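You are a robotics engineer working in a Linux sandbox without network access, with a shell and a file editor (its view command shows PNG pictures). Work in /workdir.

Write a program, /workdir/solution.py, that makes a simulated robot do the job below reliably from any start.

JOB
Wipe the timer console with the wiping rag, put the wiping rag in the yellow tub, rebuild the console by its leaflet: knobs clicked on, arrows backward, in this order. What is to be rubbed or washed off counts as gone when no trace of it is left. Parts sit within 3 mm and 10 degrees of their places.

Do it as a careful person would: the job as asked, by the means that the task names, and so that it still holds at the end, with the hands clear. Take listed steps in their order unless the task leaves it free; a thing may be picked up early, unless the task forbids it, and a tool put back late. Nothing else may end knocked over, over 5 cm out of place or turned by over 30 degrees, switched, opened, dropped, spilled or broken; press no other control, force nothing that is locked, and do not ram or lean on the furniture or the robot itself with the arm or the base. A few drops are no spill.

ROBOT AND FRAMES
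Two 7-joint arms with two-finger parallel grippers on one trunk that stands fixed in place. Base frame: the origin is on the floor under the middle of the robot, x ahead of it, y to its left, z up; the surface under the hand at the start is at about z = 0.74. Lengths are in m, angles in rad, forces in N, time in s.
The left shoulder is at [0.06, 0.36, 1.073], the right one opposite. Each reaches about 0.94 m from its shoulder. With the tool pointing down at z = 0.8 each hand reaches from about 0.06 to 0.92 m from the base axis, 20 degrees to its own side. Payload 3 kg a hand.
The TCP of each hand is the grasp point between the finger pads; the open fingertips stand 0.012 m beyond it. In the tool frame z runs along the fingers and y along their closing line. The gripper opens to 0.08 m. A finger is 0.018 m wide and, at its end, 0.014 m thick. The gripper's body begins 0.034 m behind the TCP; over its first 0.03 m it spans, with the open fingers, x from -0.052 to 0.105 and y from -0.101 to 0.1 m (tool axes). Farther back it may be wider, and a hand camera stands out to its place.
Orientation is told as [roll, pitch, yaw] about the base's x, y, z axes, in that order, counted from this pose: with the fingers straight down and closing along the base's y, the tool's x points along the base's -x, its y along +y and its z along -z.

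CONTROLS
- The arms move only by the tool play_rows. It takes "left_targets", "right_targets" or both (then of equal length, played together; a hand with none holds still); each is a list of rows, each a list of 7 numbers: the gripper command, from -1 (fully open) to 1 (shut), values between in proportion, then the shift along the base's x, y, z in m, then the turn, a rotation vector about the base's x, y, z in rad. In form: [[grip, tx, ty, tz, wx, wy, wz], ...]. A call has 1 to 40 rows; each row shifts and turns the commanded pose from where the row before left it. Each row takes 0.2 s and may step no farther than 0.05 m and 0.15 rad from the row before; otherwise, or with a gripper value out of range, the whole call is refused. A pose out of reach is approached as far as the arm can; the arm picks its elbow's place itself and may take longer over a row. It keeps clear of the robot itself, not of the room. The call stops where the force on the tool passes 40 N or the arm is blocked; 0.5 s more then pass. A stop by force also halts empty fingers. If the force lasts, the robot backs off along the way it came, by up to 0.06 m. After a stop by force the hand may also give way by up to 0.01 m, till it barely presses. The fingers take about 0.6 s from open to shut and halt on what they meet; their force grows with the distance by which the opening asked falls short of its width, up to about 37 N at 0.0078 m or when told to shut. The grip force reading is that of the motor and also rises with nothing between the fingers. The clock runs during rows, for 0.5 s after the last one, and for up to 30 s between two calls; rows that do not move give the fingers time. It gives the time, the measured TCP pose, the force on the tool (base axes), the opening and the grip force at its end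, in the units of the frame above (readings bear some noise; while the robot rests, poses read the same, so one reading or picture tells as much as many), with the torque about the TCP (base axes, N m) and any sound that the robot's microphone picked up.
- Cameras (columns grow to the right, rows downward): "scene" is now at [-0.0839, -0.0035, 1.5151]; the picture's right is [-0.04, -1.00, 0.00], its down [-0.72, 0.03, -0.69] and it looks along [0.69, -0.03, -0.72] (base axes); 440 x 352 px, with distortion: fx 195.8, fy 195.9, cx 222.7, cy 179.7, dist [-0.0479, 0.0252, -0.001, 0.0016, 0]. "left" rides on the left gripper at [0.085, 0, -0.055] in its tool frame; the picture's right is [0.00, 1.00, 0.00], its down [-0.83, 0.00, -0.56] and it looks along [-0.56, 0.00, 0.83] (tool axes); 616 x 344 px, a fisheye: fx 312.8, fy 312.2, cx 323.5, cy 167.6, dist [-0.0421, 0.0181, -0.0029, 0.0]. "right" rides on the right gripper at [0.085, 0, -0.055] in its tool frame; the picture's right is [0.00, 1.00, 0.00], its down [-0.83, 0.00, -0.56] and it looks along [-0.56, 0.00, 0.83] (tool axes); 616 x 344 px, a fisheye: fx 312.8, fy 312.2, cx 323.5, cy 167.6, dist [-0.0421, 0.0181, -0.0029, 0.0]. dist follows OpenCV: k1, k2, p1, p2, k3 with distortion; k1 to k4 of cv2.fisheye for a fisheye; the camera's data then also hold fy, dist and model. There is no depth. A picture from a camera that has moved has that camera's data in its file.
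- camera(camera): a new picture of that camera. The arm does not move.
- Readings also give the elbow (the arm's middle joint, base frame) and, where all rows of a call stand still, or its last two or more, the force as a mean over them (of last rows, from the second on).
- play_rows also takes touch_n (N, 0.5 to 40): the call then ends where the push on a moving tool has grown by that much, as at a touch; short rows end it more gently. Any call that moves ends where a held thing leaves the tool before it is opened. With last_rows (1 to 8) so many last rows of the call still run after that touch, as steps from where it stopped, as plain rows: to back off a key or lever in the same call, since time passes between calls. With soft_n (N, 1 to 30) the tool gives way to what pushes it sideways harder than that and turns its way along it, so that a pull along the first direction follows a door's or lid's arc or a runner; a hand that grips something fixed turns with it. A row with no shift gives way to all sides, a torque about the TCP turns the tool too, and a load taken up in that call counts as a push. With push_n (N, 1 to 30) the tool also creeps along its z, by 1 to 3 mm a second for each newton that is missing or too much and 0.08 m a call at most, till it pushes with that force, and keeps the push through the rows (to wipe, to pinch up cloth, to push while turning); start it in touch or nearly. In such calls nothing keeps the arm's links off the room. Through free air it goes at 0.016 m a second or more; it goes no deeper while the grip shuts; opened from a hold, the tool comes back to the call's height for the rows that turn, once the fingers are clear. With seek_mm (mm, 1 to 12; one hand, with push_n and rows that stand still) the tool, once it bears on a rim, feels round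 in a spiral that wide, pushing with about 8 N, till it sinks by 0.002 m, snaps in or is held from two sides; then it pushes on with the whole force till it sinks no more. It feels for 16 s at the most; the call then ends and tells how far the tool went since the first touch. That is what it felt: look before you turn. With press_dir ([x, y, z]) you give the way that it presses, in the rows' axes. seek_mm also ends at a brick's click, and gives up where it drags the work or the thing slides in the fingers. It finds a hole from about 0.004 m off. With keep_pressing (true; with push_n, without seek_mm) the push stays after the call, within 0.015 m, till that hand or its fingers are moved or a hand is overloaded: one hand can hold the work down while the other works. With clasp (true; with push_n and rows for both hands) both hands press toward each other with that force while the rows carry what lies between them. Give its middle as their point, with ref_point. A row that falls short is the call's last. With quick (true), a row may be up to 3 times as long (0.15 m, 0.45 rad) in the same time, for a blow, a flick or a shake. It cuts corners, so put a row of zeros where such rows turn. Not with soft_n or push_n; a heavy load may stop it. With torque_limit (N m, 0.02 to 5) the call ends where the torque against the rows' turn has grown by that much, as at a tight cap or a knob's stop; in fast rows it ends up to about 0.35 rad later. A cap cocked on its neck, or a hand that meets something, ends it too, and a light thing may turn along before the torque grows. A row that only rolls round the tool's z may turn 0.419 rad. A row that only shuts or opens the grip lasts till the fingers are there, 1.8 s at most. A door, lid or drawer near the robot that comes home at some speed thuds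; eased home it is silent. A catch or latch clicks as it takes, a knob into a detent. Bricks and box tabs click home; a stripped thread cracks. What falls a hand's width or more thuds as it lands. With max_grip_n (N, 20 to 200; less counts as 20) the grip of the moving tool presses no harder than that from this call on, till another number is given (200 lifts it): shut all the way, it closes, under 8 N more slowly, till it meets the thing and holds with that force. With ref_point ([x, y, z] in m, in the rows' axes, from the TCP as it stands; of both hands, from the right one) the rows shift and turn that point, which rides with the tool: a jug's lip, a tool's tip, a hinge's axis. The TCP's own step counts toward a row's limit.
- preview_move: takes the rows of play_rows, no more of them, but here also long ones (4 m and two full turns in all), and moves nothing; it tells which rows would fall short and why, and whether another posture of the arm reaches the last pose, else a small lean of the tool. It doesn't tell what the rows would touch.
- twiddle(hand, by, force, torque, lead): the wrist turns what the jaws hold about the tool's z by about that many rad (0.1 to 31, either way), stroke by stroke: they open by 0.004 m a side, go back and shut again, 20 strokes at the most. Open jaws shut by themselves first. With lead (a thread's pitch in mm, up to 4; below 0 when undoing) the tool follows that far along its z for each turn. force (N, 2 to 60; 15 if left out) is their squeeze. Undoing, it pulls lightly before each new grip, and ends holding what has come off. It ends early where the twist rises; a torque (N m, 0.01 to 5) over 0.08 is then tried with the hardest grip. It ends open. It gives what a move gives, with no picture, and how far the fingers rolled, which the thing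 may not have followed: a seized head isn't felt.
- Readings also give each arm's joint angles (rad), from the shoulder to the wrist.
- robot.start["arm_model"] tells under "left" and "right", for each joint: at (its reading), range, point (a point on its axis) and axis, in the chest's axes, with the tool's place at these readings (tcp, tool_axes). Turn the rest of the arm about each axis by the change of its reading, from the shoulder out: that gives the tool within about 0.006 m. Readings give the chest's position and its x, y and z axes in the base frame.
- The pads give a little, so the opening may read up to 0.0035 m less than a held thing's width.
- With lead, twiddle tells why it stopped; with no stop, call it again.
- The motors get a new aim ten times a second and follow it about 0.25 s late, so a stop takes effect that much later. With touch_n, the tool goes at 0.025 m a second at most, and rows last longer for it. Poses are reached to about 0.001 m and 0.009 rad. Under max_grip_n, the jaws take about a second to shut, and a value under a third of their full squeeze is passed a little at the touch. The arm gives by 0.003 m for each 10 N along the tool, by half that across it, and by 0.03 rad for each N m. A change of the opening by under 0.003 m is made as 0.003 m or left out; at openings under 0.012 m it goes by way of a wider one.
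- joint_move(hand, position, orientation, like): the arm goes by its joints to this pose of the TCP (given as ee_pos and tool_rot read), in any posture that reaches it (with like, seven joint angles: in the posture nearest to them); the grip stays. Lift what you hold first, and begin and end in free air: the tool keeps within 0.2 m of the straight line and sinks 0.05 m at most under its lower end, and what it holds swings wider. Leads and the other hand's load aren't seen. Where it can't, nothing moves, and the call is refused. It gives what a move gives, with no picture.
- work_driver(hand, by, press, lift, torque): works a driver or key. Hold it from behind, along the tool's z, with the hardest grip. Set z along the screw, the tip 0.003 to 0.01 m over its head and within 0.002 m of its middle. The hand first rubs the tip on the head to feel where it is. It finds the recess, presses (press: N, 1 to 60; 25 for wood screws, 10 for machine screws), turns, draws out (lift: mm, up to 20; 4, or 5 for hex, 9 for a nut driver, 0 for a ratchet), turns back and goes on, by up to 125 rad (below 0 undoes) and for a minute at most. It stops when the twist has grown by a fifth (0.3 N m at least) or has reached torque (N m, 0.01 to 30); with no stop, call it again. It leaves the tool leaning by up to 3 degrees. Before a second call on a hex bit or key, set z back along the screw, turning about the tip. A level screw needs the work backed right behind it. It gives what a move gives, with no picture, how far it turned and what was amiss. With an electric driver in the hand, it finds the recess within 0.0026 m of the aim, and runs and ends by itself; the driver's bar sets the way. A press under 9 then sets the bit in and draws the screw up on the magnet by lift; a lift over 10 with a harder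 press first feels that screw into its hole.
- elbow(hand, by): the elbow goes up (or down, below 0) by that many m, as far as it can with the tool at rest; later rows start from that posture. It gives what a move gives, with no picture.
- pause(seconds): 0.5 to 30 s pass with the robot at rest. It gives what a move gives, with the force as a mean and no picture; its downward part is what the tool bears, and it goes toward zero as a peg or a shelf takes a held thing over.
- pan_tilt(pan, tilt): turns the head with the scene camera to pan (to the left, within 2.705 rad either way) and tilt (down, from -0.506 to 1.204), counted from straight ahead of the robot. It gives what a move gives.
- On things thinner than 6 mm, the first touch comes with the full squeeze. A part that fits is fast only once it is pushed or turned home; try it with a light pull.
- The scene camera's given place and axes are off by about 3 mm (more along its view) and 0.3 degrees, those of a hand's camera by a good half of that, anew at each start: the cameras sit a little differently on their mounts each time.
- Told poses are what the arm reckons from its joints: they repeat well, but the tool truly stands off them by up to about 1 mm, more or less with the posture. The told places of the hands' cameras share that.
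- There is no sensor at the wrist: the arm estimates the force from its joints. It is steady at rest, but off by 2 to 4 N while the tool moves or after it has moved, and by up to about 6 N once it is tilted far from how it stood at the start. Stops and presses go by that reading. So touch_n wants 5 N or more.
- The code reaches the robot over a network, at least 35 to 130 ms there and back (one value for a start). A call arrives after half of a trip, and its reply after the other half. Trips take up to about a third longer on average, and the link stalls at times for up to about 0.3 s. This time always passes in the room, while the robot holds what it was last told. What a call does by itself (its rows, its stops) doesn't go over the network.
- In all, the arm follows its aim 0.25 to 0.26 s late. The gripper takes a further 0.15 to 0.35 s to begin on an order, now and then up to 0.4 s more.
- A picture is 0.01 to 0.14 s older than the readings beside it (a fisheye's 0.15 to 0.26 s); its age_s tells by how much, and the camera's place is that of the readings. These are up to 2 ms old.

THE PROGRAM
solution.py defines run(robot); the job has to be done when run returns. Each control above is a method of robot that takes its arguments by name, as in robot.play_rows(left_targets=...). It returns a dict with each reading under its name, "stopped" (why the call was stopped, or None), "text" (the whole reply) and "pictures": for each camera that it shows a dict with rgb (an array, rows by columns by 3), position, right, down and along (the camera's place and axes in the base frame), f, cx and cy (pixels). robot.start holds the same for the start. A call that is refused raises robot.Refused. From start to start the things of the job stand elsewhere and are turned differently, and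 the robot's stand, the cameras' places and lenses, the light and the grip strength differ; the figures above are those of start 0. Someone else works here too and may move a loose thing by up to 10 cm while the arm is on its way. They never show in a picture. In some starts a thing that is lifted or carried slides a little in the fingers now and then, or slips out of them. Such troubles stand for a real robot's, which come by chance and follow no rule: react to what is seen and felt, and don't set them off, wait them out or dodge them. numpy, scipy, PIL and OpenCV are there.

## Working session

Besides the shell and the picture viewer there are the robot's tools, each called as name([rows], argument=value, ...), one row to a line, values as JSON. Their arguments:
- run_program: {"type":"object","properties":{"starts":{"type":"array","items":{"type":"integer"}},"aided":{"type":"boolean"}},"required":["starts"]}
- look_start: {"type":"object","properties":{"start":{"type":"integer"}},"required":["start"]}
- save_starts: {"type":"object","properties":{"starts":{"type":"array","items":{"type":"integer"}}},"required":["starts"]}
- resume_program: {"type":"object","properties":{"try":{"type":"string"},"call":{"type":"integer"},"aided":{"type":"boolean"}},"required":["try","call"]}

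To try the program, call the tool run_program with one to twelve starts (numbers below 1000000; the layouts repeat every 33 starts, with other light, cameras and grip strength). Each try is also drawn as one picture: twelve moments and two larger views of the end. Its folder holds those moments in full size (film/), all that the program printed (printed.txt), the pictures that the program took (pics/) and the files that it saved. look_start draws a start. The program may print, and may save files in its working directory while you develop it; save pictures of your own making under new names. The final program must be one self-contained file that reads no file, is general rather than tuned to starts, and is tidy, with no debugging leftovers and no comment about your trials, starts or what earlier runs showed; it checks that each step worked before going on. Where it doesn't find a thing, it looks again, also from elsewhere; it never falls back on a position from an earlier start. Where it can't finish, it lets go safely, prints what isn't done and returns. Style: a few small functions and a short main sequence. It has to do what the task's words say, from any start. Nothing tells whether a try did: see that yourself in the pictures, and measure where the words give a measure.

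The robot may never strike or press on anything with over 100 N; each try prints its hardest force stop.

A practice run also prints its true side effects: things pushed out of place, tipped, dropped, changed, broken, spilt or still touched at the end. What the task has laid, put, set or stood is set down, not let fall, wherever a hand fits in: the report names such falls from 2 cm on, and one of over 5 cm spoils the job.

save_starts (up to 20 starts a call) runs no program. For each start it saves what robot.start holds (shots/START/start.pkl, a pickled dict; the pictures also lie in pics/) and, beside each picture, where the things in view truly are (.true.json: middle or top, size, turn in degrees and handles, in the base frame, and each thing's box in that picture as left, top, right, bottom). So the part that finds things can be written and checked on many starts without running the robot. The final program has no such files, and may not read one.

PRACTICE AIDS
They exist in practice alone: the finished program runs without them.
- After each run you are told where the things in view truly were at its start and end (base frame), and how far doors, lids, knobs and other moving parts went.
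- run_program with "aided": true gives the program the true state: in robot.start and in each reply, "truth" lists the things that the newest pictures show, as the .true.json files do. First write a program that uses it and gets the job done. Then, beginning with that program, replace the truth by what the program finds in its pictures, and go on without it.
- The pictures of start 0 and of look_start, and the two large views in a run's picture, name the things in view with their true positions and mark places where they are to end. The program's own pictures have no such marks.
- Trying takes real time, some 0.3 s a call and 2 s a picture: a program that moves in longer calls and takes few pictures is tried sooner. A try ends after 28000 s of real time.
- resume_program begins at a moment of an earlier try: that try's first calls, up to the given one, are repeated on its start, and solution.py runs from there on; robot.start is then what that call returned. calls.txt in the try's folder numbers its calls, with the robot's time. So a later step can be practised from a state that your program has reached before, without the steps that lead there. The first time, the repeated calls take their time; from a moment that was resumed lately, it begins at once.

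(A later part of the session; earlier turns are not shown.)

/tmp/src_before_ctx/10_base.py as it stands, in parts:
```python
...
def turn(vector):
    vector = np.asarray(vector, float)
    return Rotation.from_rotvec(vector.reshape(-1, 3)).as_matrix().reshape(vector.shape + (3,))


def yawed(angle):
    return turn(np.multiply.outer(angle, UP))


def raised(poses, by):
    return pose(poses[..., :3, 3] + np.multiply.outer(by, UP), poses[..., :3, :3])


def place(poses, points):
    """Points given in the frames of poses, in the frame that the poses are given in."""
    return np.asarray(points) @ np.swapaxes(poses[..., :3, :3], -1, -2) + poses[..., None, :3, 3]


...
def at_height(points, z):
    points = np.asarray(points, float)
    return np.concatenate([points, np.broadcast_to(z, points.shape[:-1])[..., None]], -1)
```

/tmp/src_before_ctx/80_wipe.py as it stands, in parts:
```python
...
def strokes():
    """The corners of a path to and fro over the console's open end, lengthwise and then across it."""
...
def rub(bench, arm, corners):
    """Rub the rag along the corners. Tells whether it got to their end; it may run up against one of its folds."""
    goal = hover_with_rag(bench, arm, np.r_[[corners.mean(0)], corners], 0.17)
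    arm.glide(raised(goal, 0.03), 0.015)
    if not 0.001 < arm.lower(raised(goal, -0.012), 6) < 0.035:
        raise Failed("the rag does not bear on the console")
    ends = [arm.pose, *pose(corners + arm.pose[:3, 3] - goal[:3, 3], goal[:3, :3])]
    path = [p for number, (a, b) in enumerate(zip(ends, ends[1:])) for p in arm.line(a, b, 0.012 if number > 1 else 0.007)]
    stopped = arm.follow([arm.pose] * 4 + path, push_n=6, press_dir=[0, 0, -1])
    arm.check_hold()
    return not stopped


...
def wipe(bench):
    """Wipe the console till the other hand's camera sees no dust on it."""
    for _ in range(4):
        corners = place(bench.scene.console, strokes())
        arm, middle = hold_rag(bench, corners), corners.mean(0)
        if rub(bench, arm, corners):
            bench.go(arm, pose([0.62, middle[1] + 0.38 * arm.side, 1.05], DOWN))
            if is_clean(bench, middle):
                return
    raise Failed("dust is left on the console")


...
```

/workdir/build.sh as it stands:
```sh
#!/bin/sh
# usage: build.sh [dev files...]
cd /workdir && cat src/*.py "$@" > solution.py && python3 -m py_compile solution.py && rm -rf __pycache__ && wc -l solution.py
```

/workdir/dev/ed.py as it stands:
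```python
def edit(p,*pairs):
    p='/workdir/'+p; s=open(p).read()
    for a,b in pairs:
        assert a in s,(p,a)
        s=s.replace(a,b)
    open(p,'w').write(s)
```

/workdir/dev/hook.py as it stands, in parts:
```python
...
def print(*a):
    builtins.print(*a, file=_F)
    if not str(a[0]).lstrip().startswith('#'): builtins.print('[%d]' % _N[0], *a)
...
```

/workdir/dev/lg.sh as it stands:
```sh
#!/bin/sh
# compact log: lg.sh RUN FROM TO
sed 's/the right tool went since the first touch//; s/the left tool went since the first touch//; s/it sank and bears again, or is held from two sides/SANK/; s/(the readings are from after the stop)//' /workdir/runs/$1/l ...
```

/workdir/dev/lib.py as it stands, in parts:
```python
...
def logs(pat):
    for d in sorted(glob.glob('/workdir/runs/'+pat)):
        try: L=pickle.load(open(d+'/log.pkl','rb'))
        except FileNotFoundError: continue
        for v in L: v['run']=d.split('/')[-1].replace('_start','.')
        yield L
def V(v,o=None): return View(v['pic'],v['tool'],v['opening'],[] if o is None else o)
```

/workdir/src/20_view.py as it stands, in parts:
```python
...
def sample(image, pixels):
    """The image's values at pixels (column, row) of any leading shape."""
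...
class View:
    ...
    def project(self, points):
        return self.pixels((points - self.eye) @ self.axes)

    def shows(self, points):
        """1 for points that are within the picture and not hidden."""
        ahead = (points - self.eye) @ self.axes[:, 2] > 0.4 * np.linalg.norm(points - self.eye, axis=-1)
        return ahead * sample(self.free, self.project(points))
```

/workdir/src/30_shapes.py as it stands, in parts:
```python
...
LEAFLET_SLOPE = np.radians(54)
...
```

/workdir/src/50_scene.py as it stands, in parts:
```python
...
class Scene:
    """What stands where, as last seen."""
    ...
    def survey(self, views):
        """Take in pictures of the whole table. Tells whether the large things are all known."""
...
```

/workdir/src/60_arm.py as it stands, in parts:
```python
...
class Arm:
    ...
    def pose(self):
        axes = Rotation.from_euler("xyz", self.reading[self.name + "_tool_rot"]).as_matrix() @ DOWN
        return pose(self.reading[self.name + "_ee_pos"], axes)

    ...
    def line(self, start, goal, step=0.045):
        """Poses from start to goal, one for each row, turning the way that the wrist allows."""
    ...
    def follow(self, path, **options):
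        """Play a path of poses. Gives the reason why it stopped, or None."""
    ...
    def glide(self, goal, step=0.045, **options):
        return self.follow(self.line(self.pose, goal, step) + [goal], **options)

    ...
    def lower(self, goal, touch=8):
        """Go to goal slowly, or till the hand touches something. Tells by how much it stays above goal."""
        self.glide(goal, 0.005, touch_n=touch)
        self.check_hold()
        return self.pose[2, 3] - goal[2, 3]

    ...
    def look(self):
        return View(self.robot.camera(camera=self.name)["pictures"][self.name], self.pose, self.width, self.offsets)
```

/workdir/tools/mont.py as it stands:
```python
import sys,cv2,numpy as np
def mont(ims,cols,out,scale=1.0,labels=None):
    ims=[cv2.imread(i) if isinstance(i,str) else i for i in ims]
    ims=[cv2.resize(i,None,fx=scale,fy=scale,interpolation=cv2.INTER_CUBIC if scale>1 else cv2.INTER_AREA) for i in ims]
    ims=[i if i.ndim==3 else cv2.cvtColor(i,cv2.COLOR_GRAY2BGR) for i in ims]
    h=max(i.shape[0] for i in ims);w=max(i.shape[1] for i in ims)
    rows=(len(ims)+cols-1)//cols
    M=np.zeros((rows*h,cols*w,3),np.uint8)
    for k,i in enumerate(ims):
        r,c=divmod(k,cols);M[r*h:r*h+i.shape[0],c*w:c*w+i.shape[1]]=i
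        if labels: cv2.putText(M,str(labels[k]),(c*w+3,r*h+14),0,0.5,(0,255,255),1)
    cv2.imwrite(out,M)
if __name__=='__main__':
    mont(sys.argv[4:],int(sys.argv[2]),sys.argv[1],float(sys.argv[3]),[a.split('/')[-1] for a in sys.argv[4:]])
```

```bash
cd /workdir && sed -i 's/self.glide(goal, 0.005, touch_n=touch)/self.glide(goal, 0.003, touch_n=touch)/' src/60_arm.py && dev/lg.sh 026_start115 136 185 170; echo; dev/lg.sh 026_start130 290 345 170
```

```text
#137 console [0.328] [0.642, -0.25, 0.792] yaw -90 tilt 0 | err [2.3, -0.8, 0.0] yaw 0 truetilt 0
#137 seated blue blue True [0.328, 0.175] [0.648, -0.205, 0.797] yaw -90 tilt 0 | err [2.0, -0.7, 0.5] yaw 0 truetilt 0
#140 locate knob [0.178] [0.733, -0.405, 0.763] yaw 75 tilt 0 | err [-1.1, -1.8, -0.0] yaw 0 truetilt 0
#143 locate knob [0.139, 0.139] [0.733, -0.404, 0.763] yaw 74 tilt 0 | err [-1.5, -0.7, -0.0] yaw -1 truetilt 0
 #148 t254 r {'touch_n': 8} [0.7324, -0.4037, 0.7718] F [-1.0, 0.3, 2.2] w 0.0439 
mount: the jaws missed the knob
#163 tub [0.168, 0.076, 0.23, 0.189, 0.219] [0.621 0.16 ]
#163 survey True [0.639, -0.251, 0.792] yaw -90 tilt 0 | err [-1.1, -2.0, 0.0] yaw 0 truetilt 0 {'red': [[0.65, -0.38]], 'green': [[0.64, -0.29]], 'blue': [[0.65, -0.2]],
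#167 locate knob [0.163] [0.785, -0.474, 0.763] yaw -63 tilt 0 | err [-0.8, -1.8, -0.0] yaw 1 truetilt 0
#170 locate knob [0.168, 0.168] [0.785, -0.474, 0.763] yaw -64 tilt 0 | err [-1.2, -1.6, -0.0] yaw 0 truetilt 0
 #174 t296 r {'touch_n': 8} [0.7859, -0.4732, 0.7723] F [-0.9, -1.4, 1.4] w 0.0439 
#175 GRIP right knob [0.7847, -0.4733, 0.772] yaw 26 pitch -0 roll -0 w 0.0116 slant 0
#177 console [0.43] [0.639, -0.251, 0.792] yaw -90 tilt 0 | err [-0.7, -1.5, 0.0] yaw -0 truetilt 0
#177 in_hand knob [0.087] moved [0.4, -0.1, -0.2] [0.645, -0.377, 0.872] yaw -90 tilt 1 | err [-0.9, -0.7, -0.1] yaw 0 truetilt 0
#177 aim red [0.6454, -0.3754, 0.8208] yaw -0 pitch -0 roll 0
 #179 t303 r {'touch_n': 7} [0.6465, -0.375, 0.8304] F [0.9, -1.1, 1.0] w 0.0116 TOUCH
 #180 t305 r {'push_n': 9} [0.6464, -0.375, 0.8224] F [-1.4, -1.1, 8.4] w 0.0116 
 #181 t308 r {'touch_n': 20} [0.6455, -0.3748, 0.8211] F [0.0, -1.6, 2.6] w 0.0116 TOUCH heard: snap
#185 console [0.397] [0.638, -0.251, 0.792] yaw -90 tilt 0 | err [-2.3, -1.9, 0.0] yaw 0 truetilt 0
#185 seated knob red True [0.397, 0.167] [0.645, -0.376, 0.812] yaw -90 tilt 0 | err [-2.4, -1.9, -0.0] yaw 0 truetilt 0
Done.
calls 228 pictures 47 lowest elbow 1.0899 cpu 35

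wipe: dust is left on the console
mount: the green dial slipped out of the hand
mount: the knob slipped out of the hand
 #290 t520 r {'touch_n': 7} [0.6933, -0.376, 0.8229] F [0.8, -0.3, -0.4] w 0.0115 TOUCH
 #291 t523 r {'touch_n': 20} [0.6939, -0.3754, 0.8215] F [-0.1, 0.3, -1.7] w 0.0115 TOUCH heard: snap
#295 console [0.368] [0.688, -0.251, 0.792] yaw -90 tilt 0 | err [-3.3, -1.4, 0.0] yaw 0 truetilt 0
#295 seated knob red True [0.368, 0.158] [0.694, -0.376, 0.812] yaw -90 tilt 0 | err [-3.1, -1.4, -0.0] yaw 0 truetilt 0
#298 locate knob [0.15] [0.787, -0.442, 0.763] yaw 87 tilt 0 | err [-1.8, -0.2, -0.0] yaw -0 truetilt 0
#301 locate knob [0.16, 0.16] [0.792, -0.441, 0.763] yaw 88 tilt 0 | err [3.0, 1.5, -0.0] yaw 1 truetilt 0
 #306 t544 r {'touch_n': 8} [0.7925, -0.4407, 0.7725] F [-2.1, -0.2, -0.5] w 0.0437 
mount: the jaws missed the knob
#321 tub [0.213, 0.153, 0.2, 0.24, 0.173] [0.682 0.166]
#321 survey True [0.688, -0.251, 0.792] yaw -90 tilt 0 | err [-3.2, -0.8, 0.0] yaw 0 truetilt 0 {'red': [[0.69, -0.38]], 'green': [[0.69, -0.29]], 'blue': [[0.69, -0.2]],
#325 locate knob [0.157] [0.825, -0.512, 0.763] yaw 89 tilt 0 | err [0.7, -1.7, -0.0] yaw 0 truetilt 0
#328 locate knob [0.155, 0.155] [0.821, -0.51, 0.763] yaw 89 tilt 0 | err [-3.2, -0.3, -0.0] yaw 0 truetilt 0
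 #333 t590 r {'touch_n': 8} [0.8204, -0.5106, 0.7719] F [0.9, -1.3, 1.9] w 0.0439 
#334 GRIP right knob [0.8205, -0.5105, 0.772] yaw -1 pitch 0 roll -0 w 0.0115 slant 0
#336 console [0.412] [0.693, -0.249, 0.792] yaw -90 tilt 0 | err [1.5, 0.9, 0.0] yaw 0 truetilt 0
#336 in_hand knob [0.076] moved [0.0, -0.3, 0.4] [0.694, -0.289, 0.872] yaw -90 tilt 0 | err [3.4, 0.9, 1.5] yaw 0 truetilt 1
#336 aim green [0.6988, -0.2894, 0.8214] yaw -180 pitch -0 roll -0
 #338 t601 r {'touch_n': 7} [0.6991, -0.2895, 0.8245] F [0.2, 0.1, 2.2] w 0.0115 TOUCH
 #339 t603 r {'push_n': 9} [0.6993, -0.2894, 0.8242] F [-0.6, -1.0, 9.3] w 0.0115 
 #340 t606 r {'touch_n': 20} [0.7, -0.29, 0.8226] F [-0.6, -2.1, 4.2] w 0.0115 TOUCH heard: snap
#344 console [0.393] [0.693, -0.249, 0.792] yaw -90 tilt 0 | err [1.6, 1.2, 0.0] yaw 0 truetilt 0
#344 seated knob green True [0.393, 0.175] [0.699, -0.289, 0.812] yaw -90 tilt 0 | err [1.8, 1.3, 0.0] yaw -1 truetilt 0
Done.
calls 366 pictures 74 lowest elbow 1.038 cpu 57
```

```bash
cd /workdir && dev/lg.sh 026_start130 1 100 210; sed -n 20,45p runs/026_start130/calls.txt | cut -c1-220
```

```text
#12 tub [0.219, 0.168, 0.176, 0.092, 0.21] [0.682 0.167]
#12 survey True [0.687, -0.25, 0.792] yaw -90 tilt 0 | err [-2.5, 0.4, 0.0] yaw 0 truetilt 0 {'red': [[0.86, -0.36]], 'green': [[0.86, 0.01]], 'blue': [[0.83, -0.15], [0.7, -0.21]], 'knob': [[0.83, -0.46], [0.8
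 #20 t32 l {'touch_n': 6} [0.7317, 0.3601, 0.7566] F [-2.4, -0.6, 3.1] w 0.08 TOUCH
#21 GRIP left rag [0.7317, 0.3602, 0.7575] yaw -45 pitch -0 roll 0 w 0.0079 slant 180
 #25 t46 l {'touch_n': 6} [0.687, -0.0997, 0.8107] F [0.4, -0.1, 1.8] w 0.0076 TOUCH
 #26 t50 l {'push_n': 6} [0.6469, -0.065, 0.81] F [0.2, 0.8, 3.1] w 0.0076 the force on the tool passed its limit at 40 N 
 #30 t58 l {'touch_n': 6} [0.6879, -0.0998, 0.8107] F [1.0, -1.2, 1.5] w 0.0076 TOUCH
 #31 t63 l {'push_n': 6} [0.6471, -0.0887, 0.8104] F [-2.0, 1.5, 3.1] w 0.0076 the force on the tool passed its limit at 40 N 
 #35 t70 l {'touch_n': 6} [0.6882, -0.0997, 0.8107] F [-1.1, 0.5, 3.4] w 0.0076 TOUCH
 #36 t79 l {'push_n': 6} [0.663, -0.1069, 0.8099] F [0.4, -1.6, 4.8] w 0.0076 
 #37 t82 l {'push_n': 6} [0.6791, -0.0558, 0.8099] F [0.7, 1.2, 3.0] w 0.0076 the force on the tool passed its limit at 40 N 
 #41 t89 l {'touch_n': 6} [0.687, -0.0995, 0.8106] F [-0.6, -1.4, 2.3] w 0.0076 TOUCH
 #42 t93 l {'push_n': 6} [0.6472, -0.054, 0.8103] F [-0.9, -0.3, 3.2] w 0.0076 the force on the tool passed its limit at 40 N 
wipe: dust is left on the console
 #46 t102 l {'touch_n': 6} [0.4601, -0.1, 0.7657] F [-1.6, 0.8, 0.9] w 0.0075 
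#51 clings False [([0.469, -0.088, 0.757], 0.791)]
#62 tub [0.216, 0.163, 0.181, 0.087, 0.21] [0.682 0.167]
#62 survey True [0.688, -0.25, 0.792] yaw -90 tilt 0 | err [-2.3, -0.0, 0.0] yaw 0 truetilt 0 {'red': [[0.86, -0.36]], 'green': [[0.86, 0.01]], 'blue': [[0.83, -0.15], [0.7, -0.21]], 'knob': [[0.83, -0.46], [0.
 #69 t138 r {'touch_n': 6} [0.4698, -0.1091, 0.7537] F [0.7, -0.8, 4.5] w 0.08 
#70 GRIP right rag [0.47, -0.109, 0.7539] yaw 75 pitch 0 roll -0 w 0.007 slant 180
 #74 t149 r {'touch_n': 6} [0.6891, -0.0993, 0.8059] F [0.2, 0.5, 1.2] w 0.007 TOUCH
 #75 t158 r {'push_n': 6} [0.6642, -0.1054, 0.8057] F [1.3, -1.0, 5.2] w 0.007 
 #76 t166 r {'push_n': 6} [0.712, -0.1039, 0.8056] F [0.7, 2.2, 4.5] w 0.007 
 #77 t175 r {'push_n': 6} [0.7221, -0.0789, 0.8055] F [2.2, 0.6, 4.8] w 0.007 
 #78 t183 r {'push_n': 6} [0.7226, -0.1546, 0.8058] F [2.1, 0.8, 5.0] w 0.007 
 #79 t185 r {'push_n': 6} [0.6445, -0.1545, 0.8056] F [4.5, -1.4, 7.0] w 0.007 
#83 console [0.446] [0.695, -0.249, 0.792] yaw -90 tilt 0 | err [5.0, 0.6, 0.0] yaw 0 truetilt 0
#83 dusty 2
#86 console [0.455] [0.693, -0.246, 0.792] yaw -90 tilt 0 | err [3.1, 3.7, 0.0] yaw 0 truetilt 0
#86 dusty 2
#89 console [0.387] [0.69, -0.248, 0.792] yaw -90 tilt 0 | err [-0.3, 2.5, 0.0] yaw 0 truetilt 0
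#89 dusty 2
#89 tub [0.09, 0.0, 0.051] None
#93 sight_tub [0.131] [0.686 0.168] [[0.686, 0.165, 0.767]]
 #97 t220 r {'touch_n': 6} [0.6861, 0.1673, 0.7783] F [2.1, -0.1, 0.7] w 0.0065 
mount: the green dial slipped out of the hand
mount: the knob slipped out of the hand
mount: the jaws missed the knob
Done.
calls 366 pictures 74 lowest elbow 1.038 cpu 57
20 31.5 s play_rows
21 35.7 s play_rows
22 36.0 s preview_move
23 40.4 s play_rows
24 43.2 s play_rows
25 45.5 s play_rows
26 50.1 s play_rows
27 50.4 s preview_move
28 52.6 s play_rows
29 55.4 s play_rows
30 57.7 s play_rows
31 63.0 s play_rows
32 63.4 s preview_move
33 65.4 s play_rows
34 68.1 s play_rows
35 70.4 s play_rows
36 79.0 s play_rows
37 81.7 s play_rows
38 82.0 s preview_move
39 84.0 s play_rows
40 86.8 s play_rows
41 89.0 s play_rows
42 93.4 s play_rows
43 93.5 s preview_move
44 96.5 s play_rows
45 99.1 s play_rows
```

```bash
cd /workdir && cat > dev/t_rub.py <<'EOF'

def _main(robot):
    arm = Arm(robot, 'left'); arm.opening = 0.0; arm.holds = 'rag'
    print('model', [(round(j['at'], 2), np.round(j['range'], 2).tolist()) for j in robot.start['arm_model']['left']['joints']] if 'arm_model' in robot.start and 'joints' in robot.start['arm_model']['left'] else robot.start.get('arm_model', {}).get('left'))
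    C = pose([0.687, -0.25, 0.792], yawed(-np.pi / 2)); corners = place(C, strokes()); start = arm.pose
    ends = [start, *pose(corners - corners.mean(0) + start[:3, 3], start[:3, :3])]
    path = [start] * 4 + [p for number, (a, b) in enumerate(zip(ends, ends[1:])) for p in arm.line(a, b, 0.012 if number > 1 else 0.007)]
    for i in range(0, 36, 3):
        part = [pose([*p[:2, 3], arm.pose[2, 3]], p[:3, :3]) for p in path[i:i + 3]]
        s = arm.follow(part, push_n=6, press_dir=[0, 0, -1])
        r = arm.reading
        print('at', r['left_ee_pos'], r['left_force'], r['left_ft_torque'], r['left_joint angles'], r['left_elbow'], (s or '')[:60])
        if s or i == 12:
            robot.camera(camera='left'); robot.camera(camera='scene')
        if s: break
EOF
./build.sh dev/hook.py dev/t_rub.py
```

```text
1402 solution.py
```

resume_program(try="runs/026_start130", call=25, aided=true)

```text
start 130: the program ran to its end; ended at 60 s after 14 calls; force stops 0; side effects: wiping rag is still touched; picture: runs/027_start130/film.png
truly, at the start (base frame, m): wiping rag middle [0.72, 0.372, 0.756], its own corners [[0.79, 0.347, 0.742], [0.793, 0.425, 0.755], [0.651, 0.394, 0.741], [0.744, 0.382, 0.76]], 23% lying open; timer console middle [0.69, -0.25, 0.785], turned -90.0 degrees; rag tub top [0.686, 0.165, 0.744], turned -83.0 degrees; blue dial middle [0.832, -0.156, 0.756], turned 95.0 degrees; green dial middle [0.862, 0.007, 0.756], turned -65.0 degrees; red dial middle [0.863, -0.365, 0.756], turned -28.0 degrees; timer knob middle [0.893, -0.224, 0.751], turned 84.0 degrees; timer knob middle [0.831, -0.46, 0.763], turned 47.0 degrees; timer knob middle [0.753, -0.545, 0.763], turned 140.0 degrees; yellow tub middle [0.686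, 0.165, 0.767], turned -83.0 degrees
truly, at the end (base frame, m): wiping rag middle [0.657, -0.135, 0.807], its own corners [[0.693, -0.193, 0.809], [0.718, -0.161, 0.812], [0.627, -0.015, 0.792], [0.666, -0.151, 0.801]], 17% lying open; timer console middle [0.691, -0.251, 0.785], turned -90.0 degrees; blue dial middle [0.832, -0.156, 0.756], turned 95.0 degrees; green dial middle [0.862, 0.007, 0.756], turned -65.0 degrees; red dial middle [0.863, -0.365, 0.756], turned -28.0 degrees; timer knob middle [0.893, -0.224, 0.751], turned 84.0 degrees; timer knob middle [0.831, -0.46, 0.763], turned 47.0 degrees; timer knob middle [0.754, -0.545, 0.763], turned 140.0 degrees; console parts board middle [0.745, -0.251, 0.753], turned -90.0 degrees; yellow tub middle [0.686, 0.165, 0.767], turned -83.0 degrees; console leaflet middle [1.02, -0.25, 0.873], turned -90.0 degrees; yellow t-shirt middle [0.926, 0.206, 0.775], its own corners (two of the hem, then the upper outer ends) [[1.021, 0.22, 0.742], [0.935, 0.24, 0.742], [0.849, 0.273, 0.741], [0.965, 0.119, 0.741]], the middle of its top edge [0.84, 0.156, 0.749], 22% lying open
truly, parts that move: door turns from 0 (shut) to 100 (open) degrees: 0 at the start, 0 to 0 on the way, 0 at the end
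92084, 0.51417], 'range': [[-2.86234, 2.86234], [-1.72788, 1.72788], [-2.86234, 2.86234], [0.10472, 3.03687], [-2.86234, 2.86234], [-0.57596, 3.12414], [-3.64774, 2.07694]], 'point': [[0.06, 0.36, 0.0], [0.06, 0.36, 0.0], [0.0751, 0.354, 0.3156], [0.1472, 0.314, 0.3114], [0.4579, 0.1407, 0.1449], [0.4579, 0.1407, 0.1449], [0.5347, 0.0977, 0.038]], 'axis': [[0.0, 0.0, -1.0], [0.3694, 0.9293, 0.0], [-0.0479, 0.019, -0.9987], [0.4846, 0.8747, -0.0066], [-0.6948, 0.3894, 0.6046], [0.4895, 0.872, 0.0008], [-0.001, -0.0004, 1.0]], 'slides': [False, False, False, False, False, False, False], 'tcp': [0.5348, 0.0977, -0.062], 'tool_axes': [[-1.0, -0.0026, -0.001], [-0.0026, 1.0, 0.0004], [0.001, 0.0004, -1.0]]}
[1] at [0.6872, -0.0999, 0.81] [-0.2, 0.3, 5.4] [-0.01, 0.09, 0.25] [0.597, 0.929, 0.042, 1.44, 0.01, 0.457, -0.73] [0.308, 0.187, 1.1958] 
[2] at [0.6797, -0.0891, 0.8098] [1.6, -1.2, 5.6] [0.04, 0.04, 0.14] [0.583, 0.892, 0.049, 1.51, 0.014, 0.426, -0.738] [0.3061, 0.1929, 1.207] 
[3] at [0.6683, -0.0722, 0.8099] [-0.1, -0.2, 4.6] [-0.06, -0.17, 0.17] [0.574, 0.841, 0.047, 1.609, 0.009, 0.379, -0.744] [0.302, 0.199, 1.2218] 
[4] at [0.6575, -0.0557, 0.8099] [0.3, -1.2, 5.7] [0.0, -0.13, 0.19] [0.543, 0.794, 0.068, 1.7, 0.014, 0.335, -0.773] [0.2999, 0.209, 1.236] 
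[5] at [0.6469, -0.0389, 0.8098] [0.3, -2.0, 5.4] [-0.05, -0.01, 0.09] [0.534, 0.75, 0.065, 1.791, 0.014, 0.284, -0.771] [0.295, 0.2149, 1.2481] 
[8] at [0.6464, -0.0571, 0.8099] [0.4, 1.6, 3.2] [-0.18, 0.15, 0.11] [0.567, 0.775, 0.052, 1.735, 0.003, 0.326, -0.744] [0.294, 0.2059, 1.2409] 
[9] at [0.6467, -0.0799, 0.8099] [0.1, 1.7, 6.8] [-0.03, 0.24, 0.18] [0.597, 0.808, 0.049, 1.676, 0.0, 0.347, -0.714] [0.2939, 0.1961, 1.232] 
[10] at [0.6463, -0.0997, 0.81] [0.3, 1.4, 5.6] [-0.06, 0.14, 0.1] [0.627, 0.836, 0.04, 1.618, -0.005, 0.374, -0.682] [0.2929, 0.1868, 1.224] 
[11] at [0.6463, -0.1213, 0.8099] [1.0, -0.4, 3.7] [0.05, 0.26, 0.12] [0.658, 0.873, 0.031, 1.548, -0.01, 0.403, -0.651] [0.2921, 0.1769, 1.213] 
[12] at [0.6466, -0.1409, 0.8099] [-0.3, 1.2, 5.8] [-0.06, 0.26, 0.11] [0.684, 0.909, 0.024, 1.477, -0.016, 0.438, -0.623] [0.2911, 0.1689, 1.202] 
[13] at [0.6466, -0.1617, 0.8099] [0.5, 1.3, 7.1] [-0.06, 0.36, 0.04] [0.712, 0.951, 0.019, 1.396, -0.023, 0.476, -0.597] [0.29, 0.1598, 1.1888] 
[14] at [0.662, -0.1521, 0.8101] [-0.1, -1.4, 4.7] [-0.08, 0.02, 0.12] [0.681, 0.969, 0.03, 1.363, -0.019, 0.49, -0.627] [0.2971, 0.1651, 1.1839] 
[14] calls 14 pictures 0 lowest elbow 1.1839 cpu 0
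```

```bash
cd /workdir && cat > dev/t_rub.py <<'EOF'

def _main(robot):
    arm = Arm(robot, 'left'); arm.opening = 0.0; arm.holds = 'rag'
    C = pose([0.687, -0.25, 0.792], yawed(-np.pi / 2)); corners = place(C, strokes()); home = arm.pose
    for step in (0.007, 0.012, 0.007, 0.012):
        start = arm.pose
        ends = [start, *pose(corners - corners.mean(0) + start[:3, 3], start[:3, :3])]
        path = [start] * 4 + [p for number, (a, b) in enumerate(zip(ends, ends[1:])) for p in arm.line(a, b, step if number > 1 else 0.007)]
        s = arm.follow(path, push_n=6, press_dir=[0, 0, -1])
        print('step', step, arm.reading['left_ee_pos'], s and arm.reading['text'][-420:])
        if s: arm.look(); robot.camera(camera='scene')
        arm.glide(raised(arm.pose, 0.15)); arm.glide(raised(home, 0.15)); arm.glide(raised(home, 0.03), 0.015); arm.lower(raised(home, -0.012), 6)
EOF
./build.sh dev/hook.py dev/t_rub.py
```

```text
1399 solution.py
```

resume_program(try="runs/026_start130", call=25, aided=true)

```text
start 130: the program ran to its end; ended at 112 s after 30 calls; force stops 4, the hardest at 40 N; side effects: wiping rag is still touched; picture: runs/028_start130/film.png
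truly, at the start (base frame, m): wiping rag middle [0.72, 0.372, 0.756], its own corners [[0.79, 0.347, 0.742], [0.793, 0.425, 0.755], [0.651, 0.394, 0.741], [0.744, 0.382, 0.76]], 23% lying open; timer console middle [0.69, -0.25, 0.785], turned -90.0 degrees; rag tub top [0.686, 0.165, 0.744], turned -83.0 degrees; blue dial middle [0.832, -0.156, 0.756], turned 95.0 degrees; green dial middle [0.862, 0.007, 0.756], turned -65.0 degrees; red dial middle [0.863, -0.365, 0.756], turned -28.0 degrees; timer knob middle [0.893, -0.224, 0.751], turned 84.0 degrees; timer knob middle [0.831, -0.46, 0.763], turned 47.0 degrees; timer knob middle [0.753, -0.545, 0.763], turned 140.0 degrees; yellow tub middle [0.686, 0.165, 0.767], turned -83.0 degrees
truly, at the end (base frame, m): wiping rag middle [0.688, -0.085, 0.809], its own corners [[0.719, -0.142, 0.809], [0.745, -0.109, 0.812], [0.708, -0.076, 0.794], [0.692, -0.098, 0.802]], 14% lying open; timer console middle [0.692, -0.25, 0.785], turned -90.0 degrees; rag tub top [0.686, 0.165, 0.744], turned -83.0 degrees; blue dial middle [0.833, -0.155, 0.756], turned 95.0 degrees; green dial middle [0.864, 0.007, 0.756], turned -65.0 degrees; red dial middle [0.864, -0.364, 0.756], turned -28.0 degrees; timer knob middle [0.893, -0.224, 0.751], turned 84.0 degrees; timer knob middle [0.832, -0.459, 0.763], turned 46.0 degrees; timer knob middle [0.753, -0.544, 0.763], turned 140.0 degrees; console parts board middle [0.746, -0.249, 0.753], turned -90.0 degrees; yellow tub middle [0.686, 0.165, 0.767], turned -83.0 degrees; console leaflet middle [1.02, -0.25, 0.873], turned -90.0 degrees; yellow t-shirt middle [0.926, 0.206, 0.775], its own corners (two of the hem, then the upper outer ends) [[1.021, 0.22, 0.742], [0.935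, 0.24, 0.742], [0.849, 0.273, 0.741], [0.965, 0.119, 0.741]], the middle of its top edge [0.84, 0.156, 0.749], 22% lying open
[1] step 0.007 [0.646, -0.0642, 0.8104] 2179, 1.3369]
left joints allow a turn about the tool's z of: [3.491, -3.491]
chest position: [-0.0001, 0.0001, 1.0732]
chest axes: [[1.0, 0.0, 0.0001], [0.0, 1.0, 0.0], [-0.0001, 0.0, 1.0]]
head pan, tilt: [-0.068, 0.773]
stops so far: 1, the hardest at 40 N
stopped in row 21 (left hand): the force on the tool passed its limit at 40 N (the readings are from after the stop); the commanded pose is now the measured one
[9] step 0.012 [0.6798, -0.0596, 0.8103] 2179, 1.3369]
left joints allow a turn about the tool's z of: [3.491, -3.316]
chest position: [-0.0001, 0.0001, 1.0732]
chest axes: [[1.0, 0.0, 0.0001], [0.0, 1.0, 0.0], [-0.0001, 0.0, 1.0]]
head pan, tilt: [-0.068, 0.773]
stops so far: 2, the hardest at 40 N
stopped in row 12 (left hand): the force on the tool passed its limit at 40 N (the readings are from after the stop); the commanded pose is now the measured one
[16] step 0.007 [0.6469, -0.0568, 0.8103] -0.07, -0.2179, 1.3369]
left joints allow a turn about the tool's z of: [3.491, -3.491]
chest position: [-0.0, 0.0001, 1.0732]
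chest axes: [[1.0, 0.0, 0.0], [0.0, 1.0, 0.0], [0.0, 0.0, 1.0]]
head pan, tilt: [-0.068, 0.773]
stops so far: 3, the hardest at 40 N
stopped in row 20 (left hand): the force on the tool passed its limit at 40 N (the readings are from after the stop); the commanded pose is now the measured one
[24] step 0.012 [0.6788, -0.0704, 0.8103] , -0.218, 1.337]
left joints allow a turn about the tool's z of: [3.491, -3.316]
chest position: [-0.0, 0.0001, 1.0732]
chest axes: [[1.0, 0.0, 0.0001], [0.0, 1.0, 0.0], [-0.0001, 0.0, 1.0]]
head pan, tilt: [-0.068, 0.773]
stops so far: 4, the hardest at 40 N
stopped in row 13 (left hand): the force on the tool passed its limit at 40 N (the readings are from after the stop); the commanded pose is now the measured one
[30] calls 30 pictures 4 lowest elbow 1.194 cpu 1
```

```bash
cd /workdir && ls runs/028_start130/pics runs/028_start130/film | head -50 && cat tools/pics.py && python3 tools/pics.py last 0 99 2
```

```text
runs/028_start130/film:
00_43s.png
01_50s.png
02_50s.png
03_55s.png
04_67s.png
05_70s.png
06_83s.png
07_88s.png
08_100s.png
09_104s.png
10_112s.png
11_112s.png

runs/028_start130/pics:
036_left.json
036_left.png
037_scene.json
037_scene.png
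046_left.json
046_left.png
047_scene.json
047_scene.png
054_left.json
054_left.png
055_scene.json
055_scene.png
064_left.json
064_left.png
065_scene.json
065_scene.png
import sys,glob,os; sys.path.insert(0,'/workdir/tools')
from mont import *
run=sys.argv[1]
if run=='last': run=sorted(glob.glob('/workdir/runs/*'))[-1]
elif not os.path.isdir(run): run=glob.glob(f'/workdir/runs/{int(run):03d}_*')[0]
fs=[f for f in sorted(glob.glob(run+'/pics/*.png')) if not os.path.basename(f).startswith('000')]
a=int(sys.argv[2]) if len(sys.argv)>2 else 0; b=int(sys.argv[3]) if len(sys.argv)>3 else 99999
fs=[f for f in fs if a<=int(os.path.basename(f).split('_')[0])<=b]
cols=int(sys.argv[4]) if len(sys.argv)>4 else 3
fs=fs[:cols*cols*2]
mont([cv2.imread(f)[::-1,::-1] if 'scene' not in f else cv2.imread(f) for f in fs],cols,sys.argv[5] if len(sys.argv)>5 else '/workdir/v/p.png',3/cols,[os.path.basename(f) for f in fs])
print(run,len(fs))
/workdir/runs/028_start130 8
```

```bash
cd /workdir && python3 - <<'EOF'
import sys,glob,cv2; sys.path.insert(0,'tools')
from mont import mont
fs=['runs/028_start130/pics/036_left.png','runs/028_start130/pics/046_left.png','runs/028_start130/film/01_50s.png','runs/028_start130/film/04_67s.png']
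ims=[cv2.imread(f) for f in fs]; ims=[cv2.resize(i[::-1,::-1] if k<2 else i,(880,int(880*i.shape[0]/i.shape[1]))) for k,i in enumerate(ims)]
import numpy as np
cv2.imwrite('v/p.png',np.vstack([np.hstack(ims[:2]),np.hstack(ims[2:])]))
EOF
```

```text
(no output)
```

View /workdir/v/p.png

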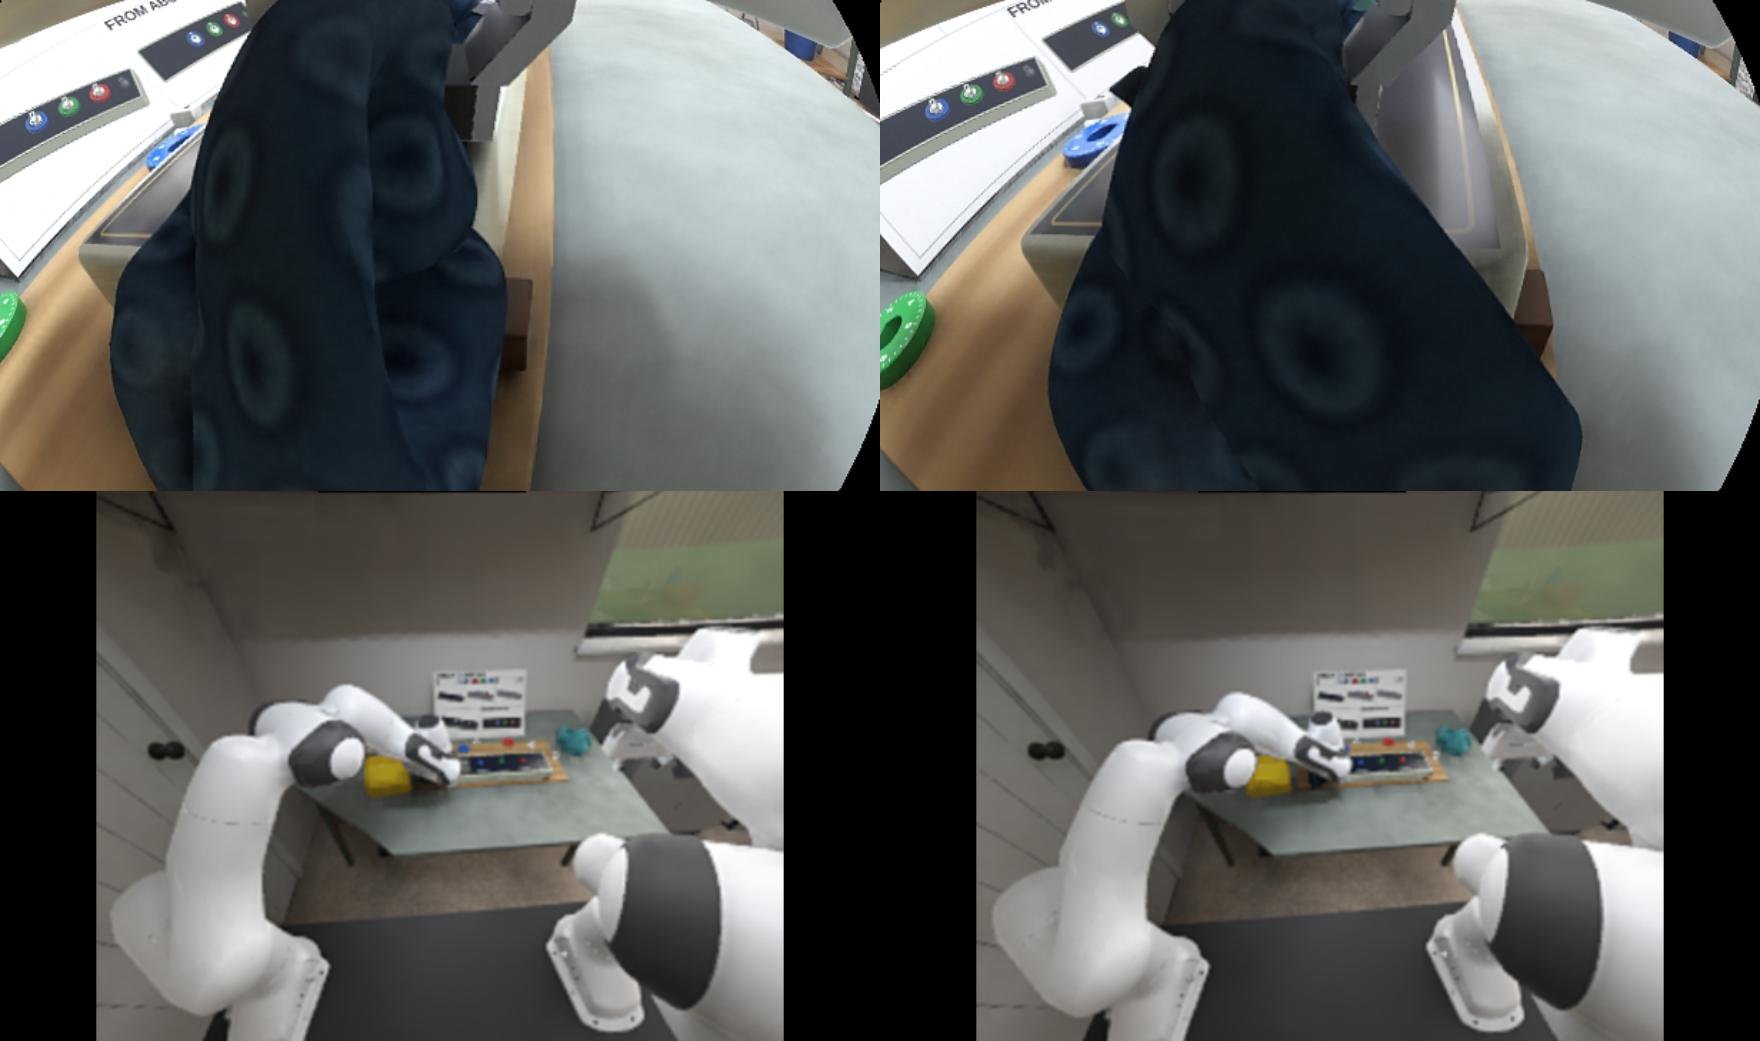

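```bash
cd /workdir && python3 - <<'EOF'
import sys; sys.path.insert(0,'dev')
from ed import edit
edit('src/80_wipe.py',("""    for _ in range(4):
        corners = place(bench.scene.console, strokes())""","""    for _ in range(2):
        corners = place(bench.scene.console, strokes())"""),
("Tells whether it got to their end; it may run up against one of its folds.","Tells whether it got to their end."))
EOF
ls v | head -80; cat dev/t_order.py | head -30; ls runs/002_start1/pics runs/004_start0/pics | head -40
```

```text
a.png
a0.png
b.png
c.png
p.png
q.png
r0.png
r1.png
s0.png
ORDER=['nothing','shake','twist','roll','pitch']
runs/002_start1/pics:
000_left.json
000_left.png
000_right.json
000_right.png
000_scene.json
000_scene.png

runs/004_start0/pics:
000_left.json
000_left.png
000_right.json
000_right.png
000_scene.json
000_scene.png
003_right.json
003_right.png
006_right.json
006_right.png
008_right.json
008_right.png
010_right.json
010_right.png
013_right.json
013_right.png
015_right.json
015_right.png
017_right.json
017_right.png
020_right.json
020_right.png
022_right.json
022_right.png
024_right.json
024_right.png
028_right.json
028_right.png
030_right.json
030_right.png
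035_right.json
```

```bash
cd /workdir/dev && cat > /tmp/s.py <<'EOF'
import sys; sys.path.insert(0,'/workdir/dev')
from lib import *
# rectify the leaflet from the nearest views
out=[]
for L in logs('026_start1[12]*'):
    S=Scene()
    if not S.survey([V(v) for v in L[:5]]): continue
    F=S.leaflet@pose([0,0,0],turn([LEAFLET_SLOPE,0,0]))
    g=np.stack(np.meshgrid(np.linspace(-.215,.215,860),np.linspace(.325,-.005,660)),-1); P=place(F,at_height(g.reshape(-1,2),0)).reshape(660,860,3)
    best=np.zeros((660,860)); im=np.zeros((660,860,3),np.float32)
    for v in L:
        w=V(v)
        if v['holds']: continue
        s=w.eye-P; d=np.linalg.norm(s,axis=-1); q=w.shows(P)*np.clip((s@F[:3,2])/d,0,1)/d**2
        c=sample(w.image,w.project(P)); m=q>best; im[m]=c[m]; best[m]=q[m]
    out.append(np.uint8(np.clip(im[:,:,::-1]*255,0,255)))
    if len(out)==4: break
cv2.imwrite('/workdir/v/p.png',np.vstack([np.hstack(out[:2]),np.hstack(out[2:])]))
EOF
python3 /tmp/s.py
```

```text
(no output)
```

View /workdir/v/p.png

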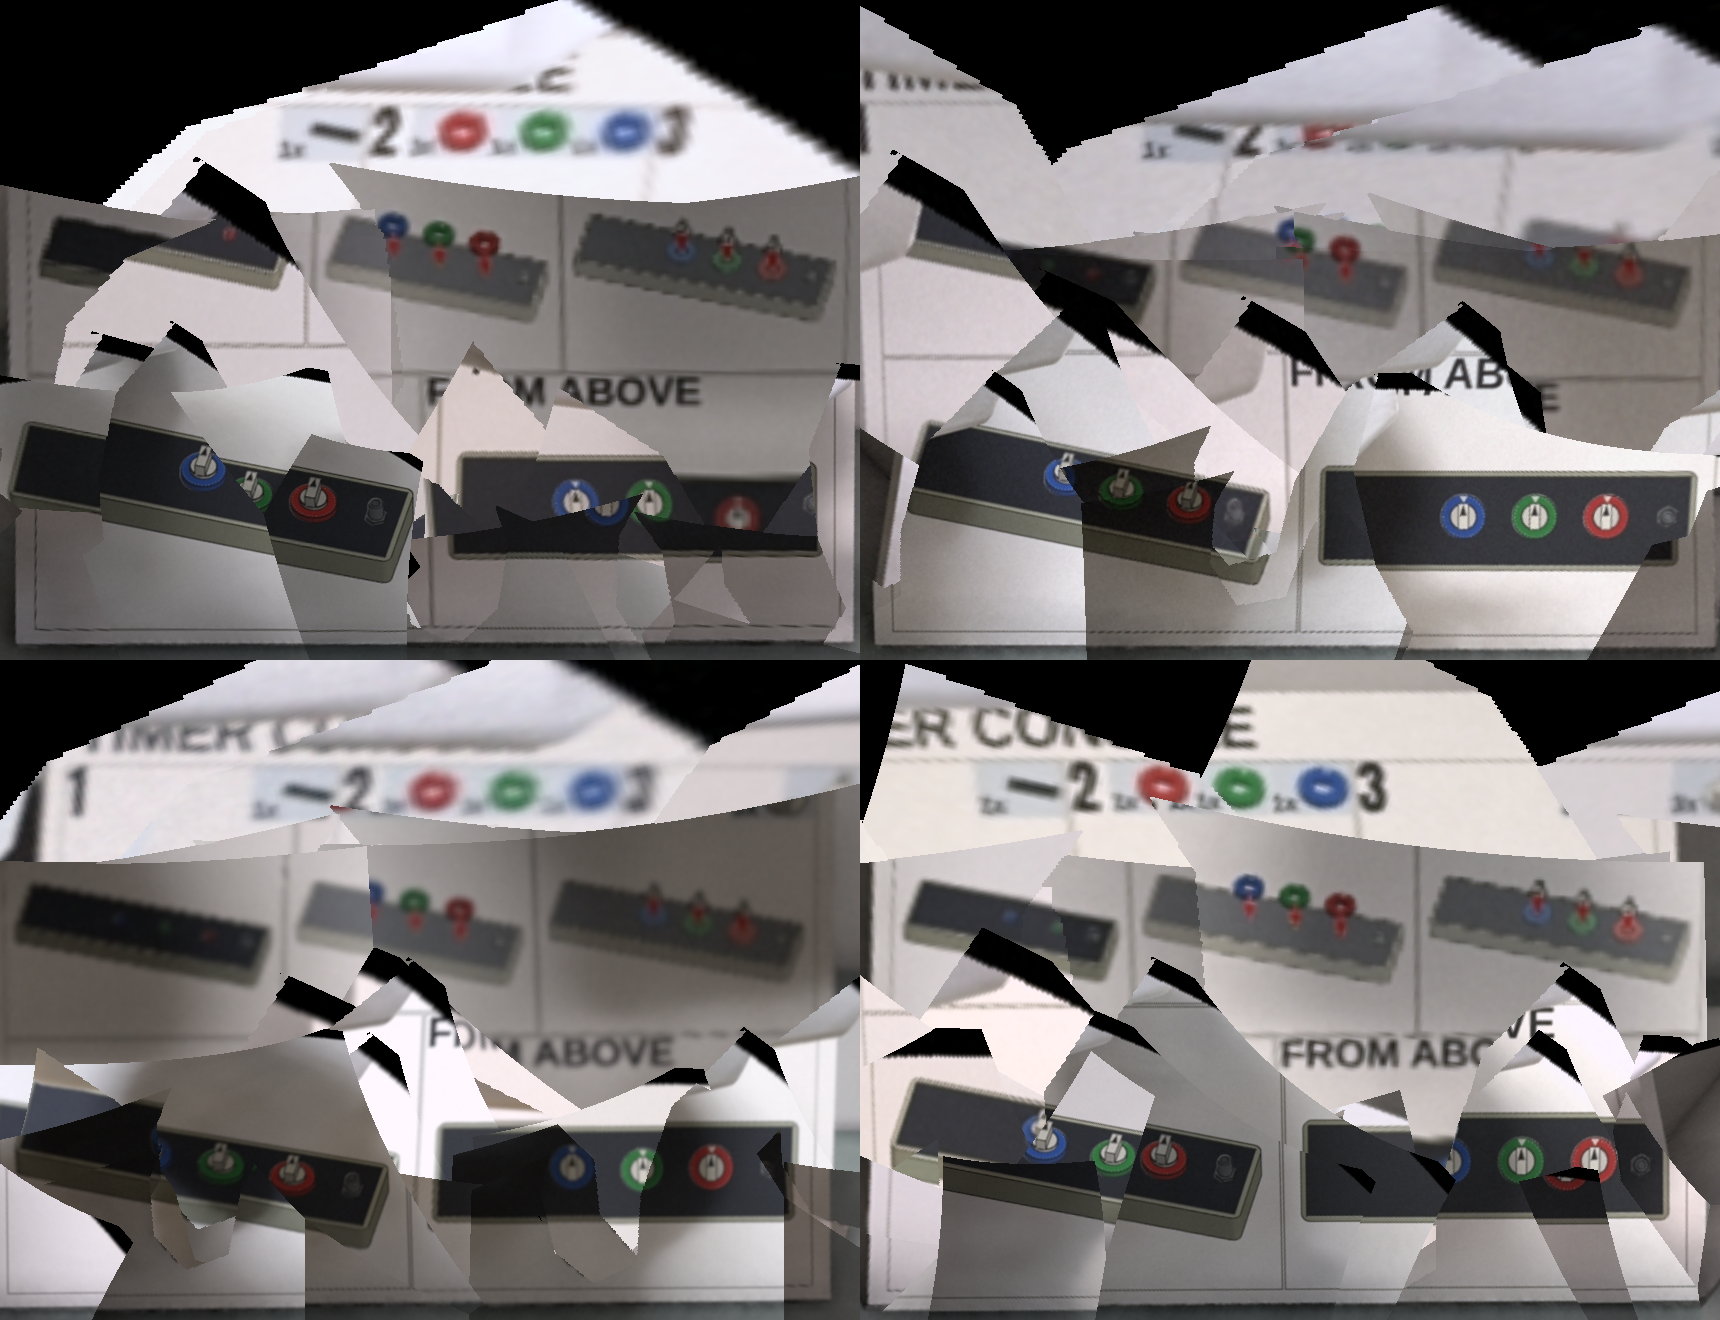

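```bash
cd /workdir && ./build.sh && awk '{ if (length($0)>120) print length($0)": "NR": "$0 }' solution.py | cut -c1-175; python3 -m pyflakes solution.py 2>&1 | head; python3 - <<'EOF'
import ast,re
s=open('/workdir/solution.py').read(); t=ast.parse(s)
names=[n.name for n in ast.walk(t) if isinstance(n,(ast.FunctionDef,ast.ClassDef))]+[x.id for n in t.body if isinstance(n,ast.Assign) for tt in n.targets for x in ast.walk(tt) if isinstance(x,ast.Name)]
print([n for n in names if len(re.findall(r'\b'+n+r'\b',s))<2])
print(sorted(((n.end_lineno-n.lineno+1,n.name) for n in ast.walk(t) if isinstance(n,ast.FunctionDef)),reverse=True)[:10])
EOF
```

```text
1318 solution.py
121: 325:     return Rotation.from_euler("ZYZ", lattice(np.arange(0, 360, 360 / headings), tilts, spins), degrees=True).as_matrix()
127: 331: RESTING = np.array([UP, -UP, (0, 1, -0.02), (0, -1, -0.02), (0.848, 0, -0.53), (-0.848, 0, -0.53)])    # up, for a knob at rest
123: 482:     below = np.array([place(view.tool, lattice((-0.005, 0.005), side * np.linspace(0.03, 0.044, 4), (0.005, 0.015, 0.025)))
125: 608:         spots = sorted(self.find_spots(kind, Overhead([view], heights, 0.008)), key=lambda spot: np.linalg.norm(spot - near))
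123: 614:             found, score = fit(shape, view, before, 0.002, 0.04, ((3, 1, 5), (2, 1, 5), (1.2, 1, 12)), penalty=unsupported)
131: 618:             found, score = fit(shape, view, seeds, 0.004, 0.1, ((5, kept, 3), (3, kept // 3, 5), (2, kept // 10, 6), (1.2, 2, 14)),
130: 630:         found, score = fit(SHAPES["tub"], view, pose(self.tub[:3, 3] + shifts, self.tub[:3, :3]), (0.006, 0.006, 0), (0, 0, 0.06),
125: 632:                            penalty=lambda trials: 0.015 * (np.linalg.norm((trials - self.tub)[..., :3, 3], axis=-1) > 0.012))
121: 636:         """Take the console's place anew from a close view. Its known height tells how the camera sits along its view."""
128: 645:         self.console, view.eye = pose(found[:3, 3] + along * view.axes[:, 2], found[:3, :3]), view.eye + along * view.axes[:, 2]
122: 649:     """The part moved along the line of sight till it rests on what is under it; if it is about level, it is set level."""
132: 666:     slips = lattice((-0.004, 0, 0.004), [0], (-0.003, 0, 0.003, 0.006), (-0.16, 0, 0.16) if is_dial else [0], (-0.16, 0, 0.16), [0])
125: 912:         arm, index = self.choose(poses, costs + 0.15 * RANDOM.random(len(poses)), arms=[a for a in self.arms if not a.holds])
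123: 1033:     path = [p for number, (a, b) in enumerate(zip(ends, ends[1:])) for p in arm.line(a, b, 0.012 if number > 1 else 0.007)]
148: 1087:     axes = yawed(np.arctan2(part[1, axis or 0], part[0, axis or 0])) @ tool_choices(7.5, (-25, -18, -10, 0, 10, 20, 30, 40, 45), range(-20, 21, 10))
125: 1089:     line = [0, 1, 0] - own[:, 1:2, 2] * own[:, :, 2] if axis is None else own[:, :, axis] * np.copysign(1, own[:, 1:2, axis])
125: 1113:     return np.maximum.reduce([lean_of(tools) / 0.3, arm.strain(tools), arm.strain(raised(tools, HOVER)), unless(is_squared)])
123: 1128:     """Bring a hand over the part, turned for the best grasp. Gives the arm, the grasp, the part's pose in it, the grip."""
127: 1131:     tools, held, costs = (np.concatenate(column) for column in zip(*(grasps(bench.scene, kind, part, grip) for grip in grips)))
122: 1181:     """Hold the part over its seat and measure both in one picture. Gives the tool's pose for the seated part, or None."""
126: 1202:     """Lower the held part onto its boss or shaft, feeling for it if need be, and push a knob home. Tells whether it is on."""
python3.13: No module named pyflakes
['run', '__call__']
[(29, 'fit'), (28, 'locate'), (24, 'survey'), (24, '__init__'), (23, 'grasps'), (20, 'pick'), (19, 'push_on'), (18, 'set_down'), (17, 'pick_rag'), (17, 'in_hand')]
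```

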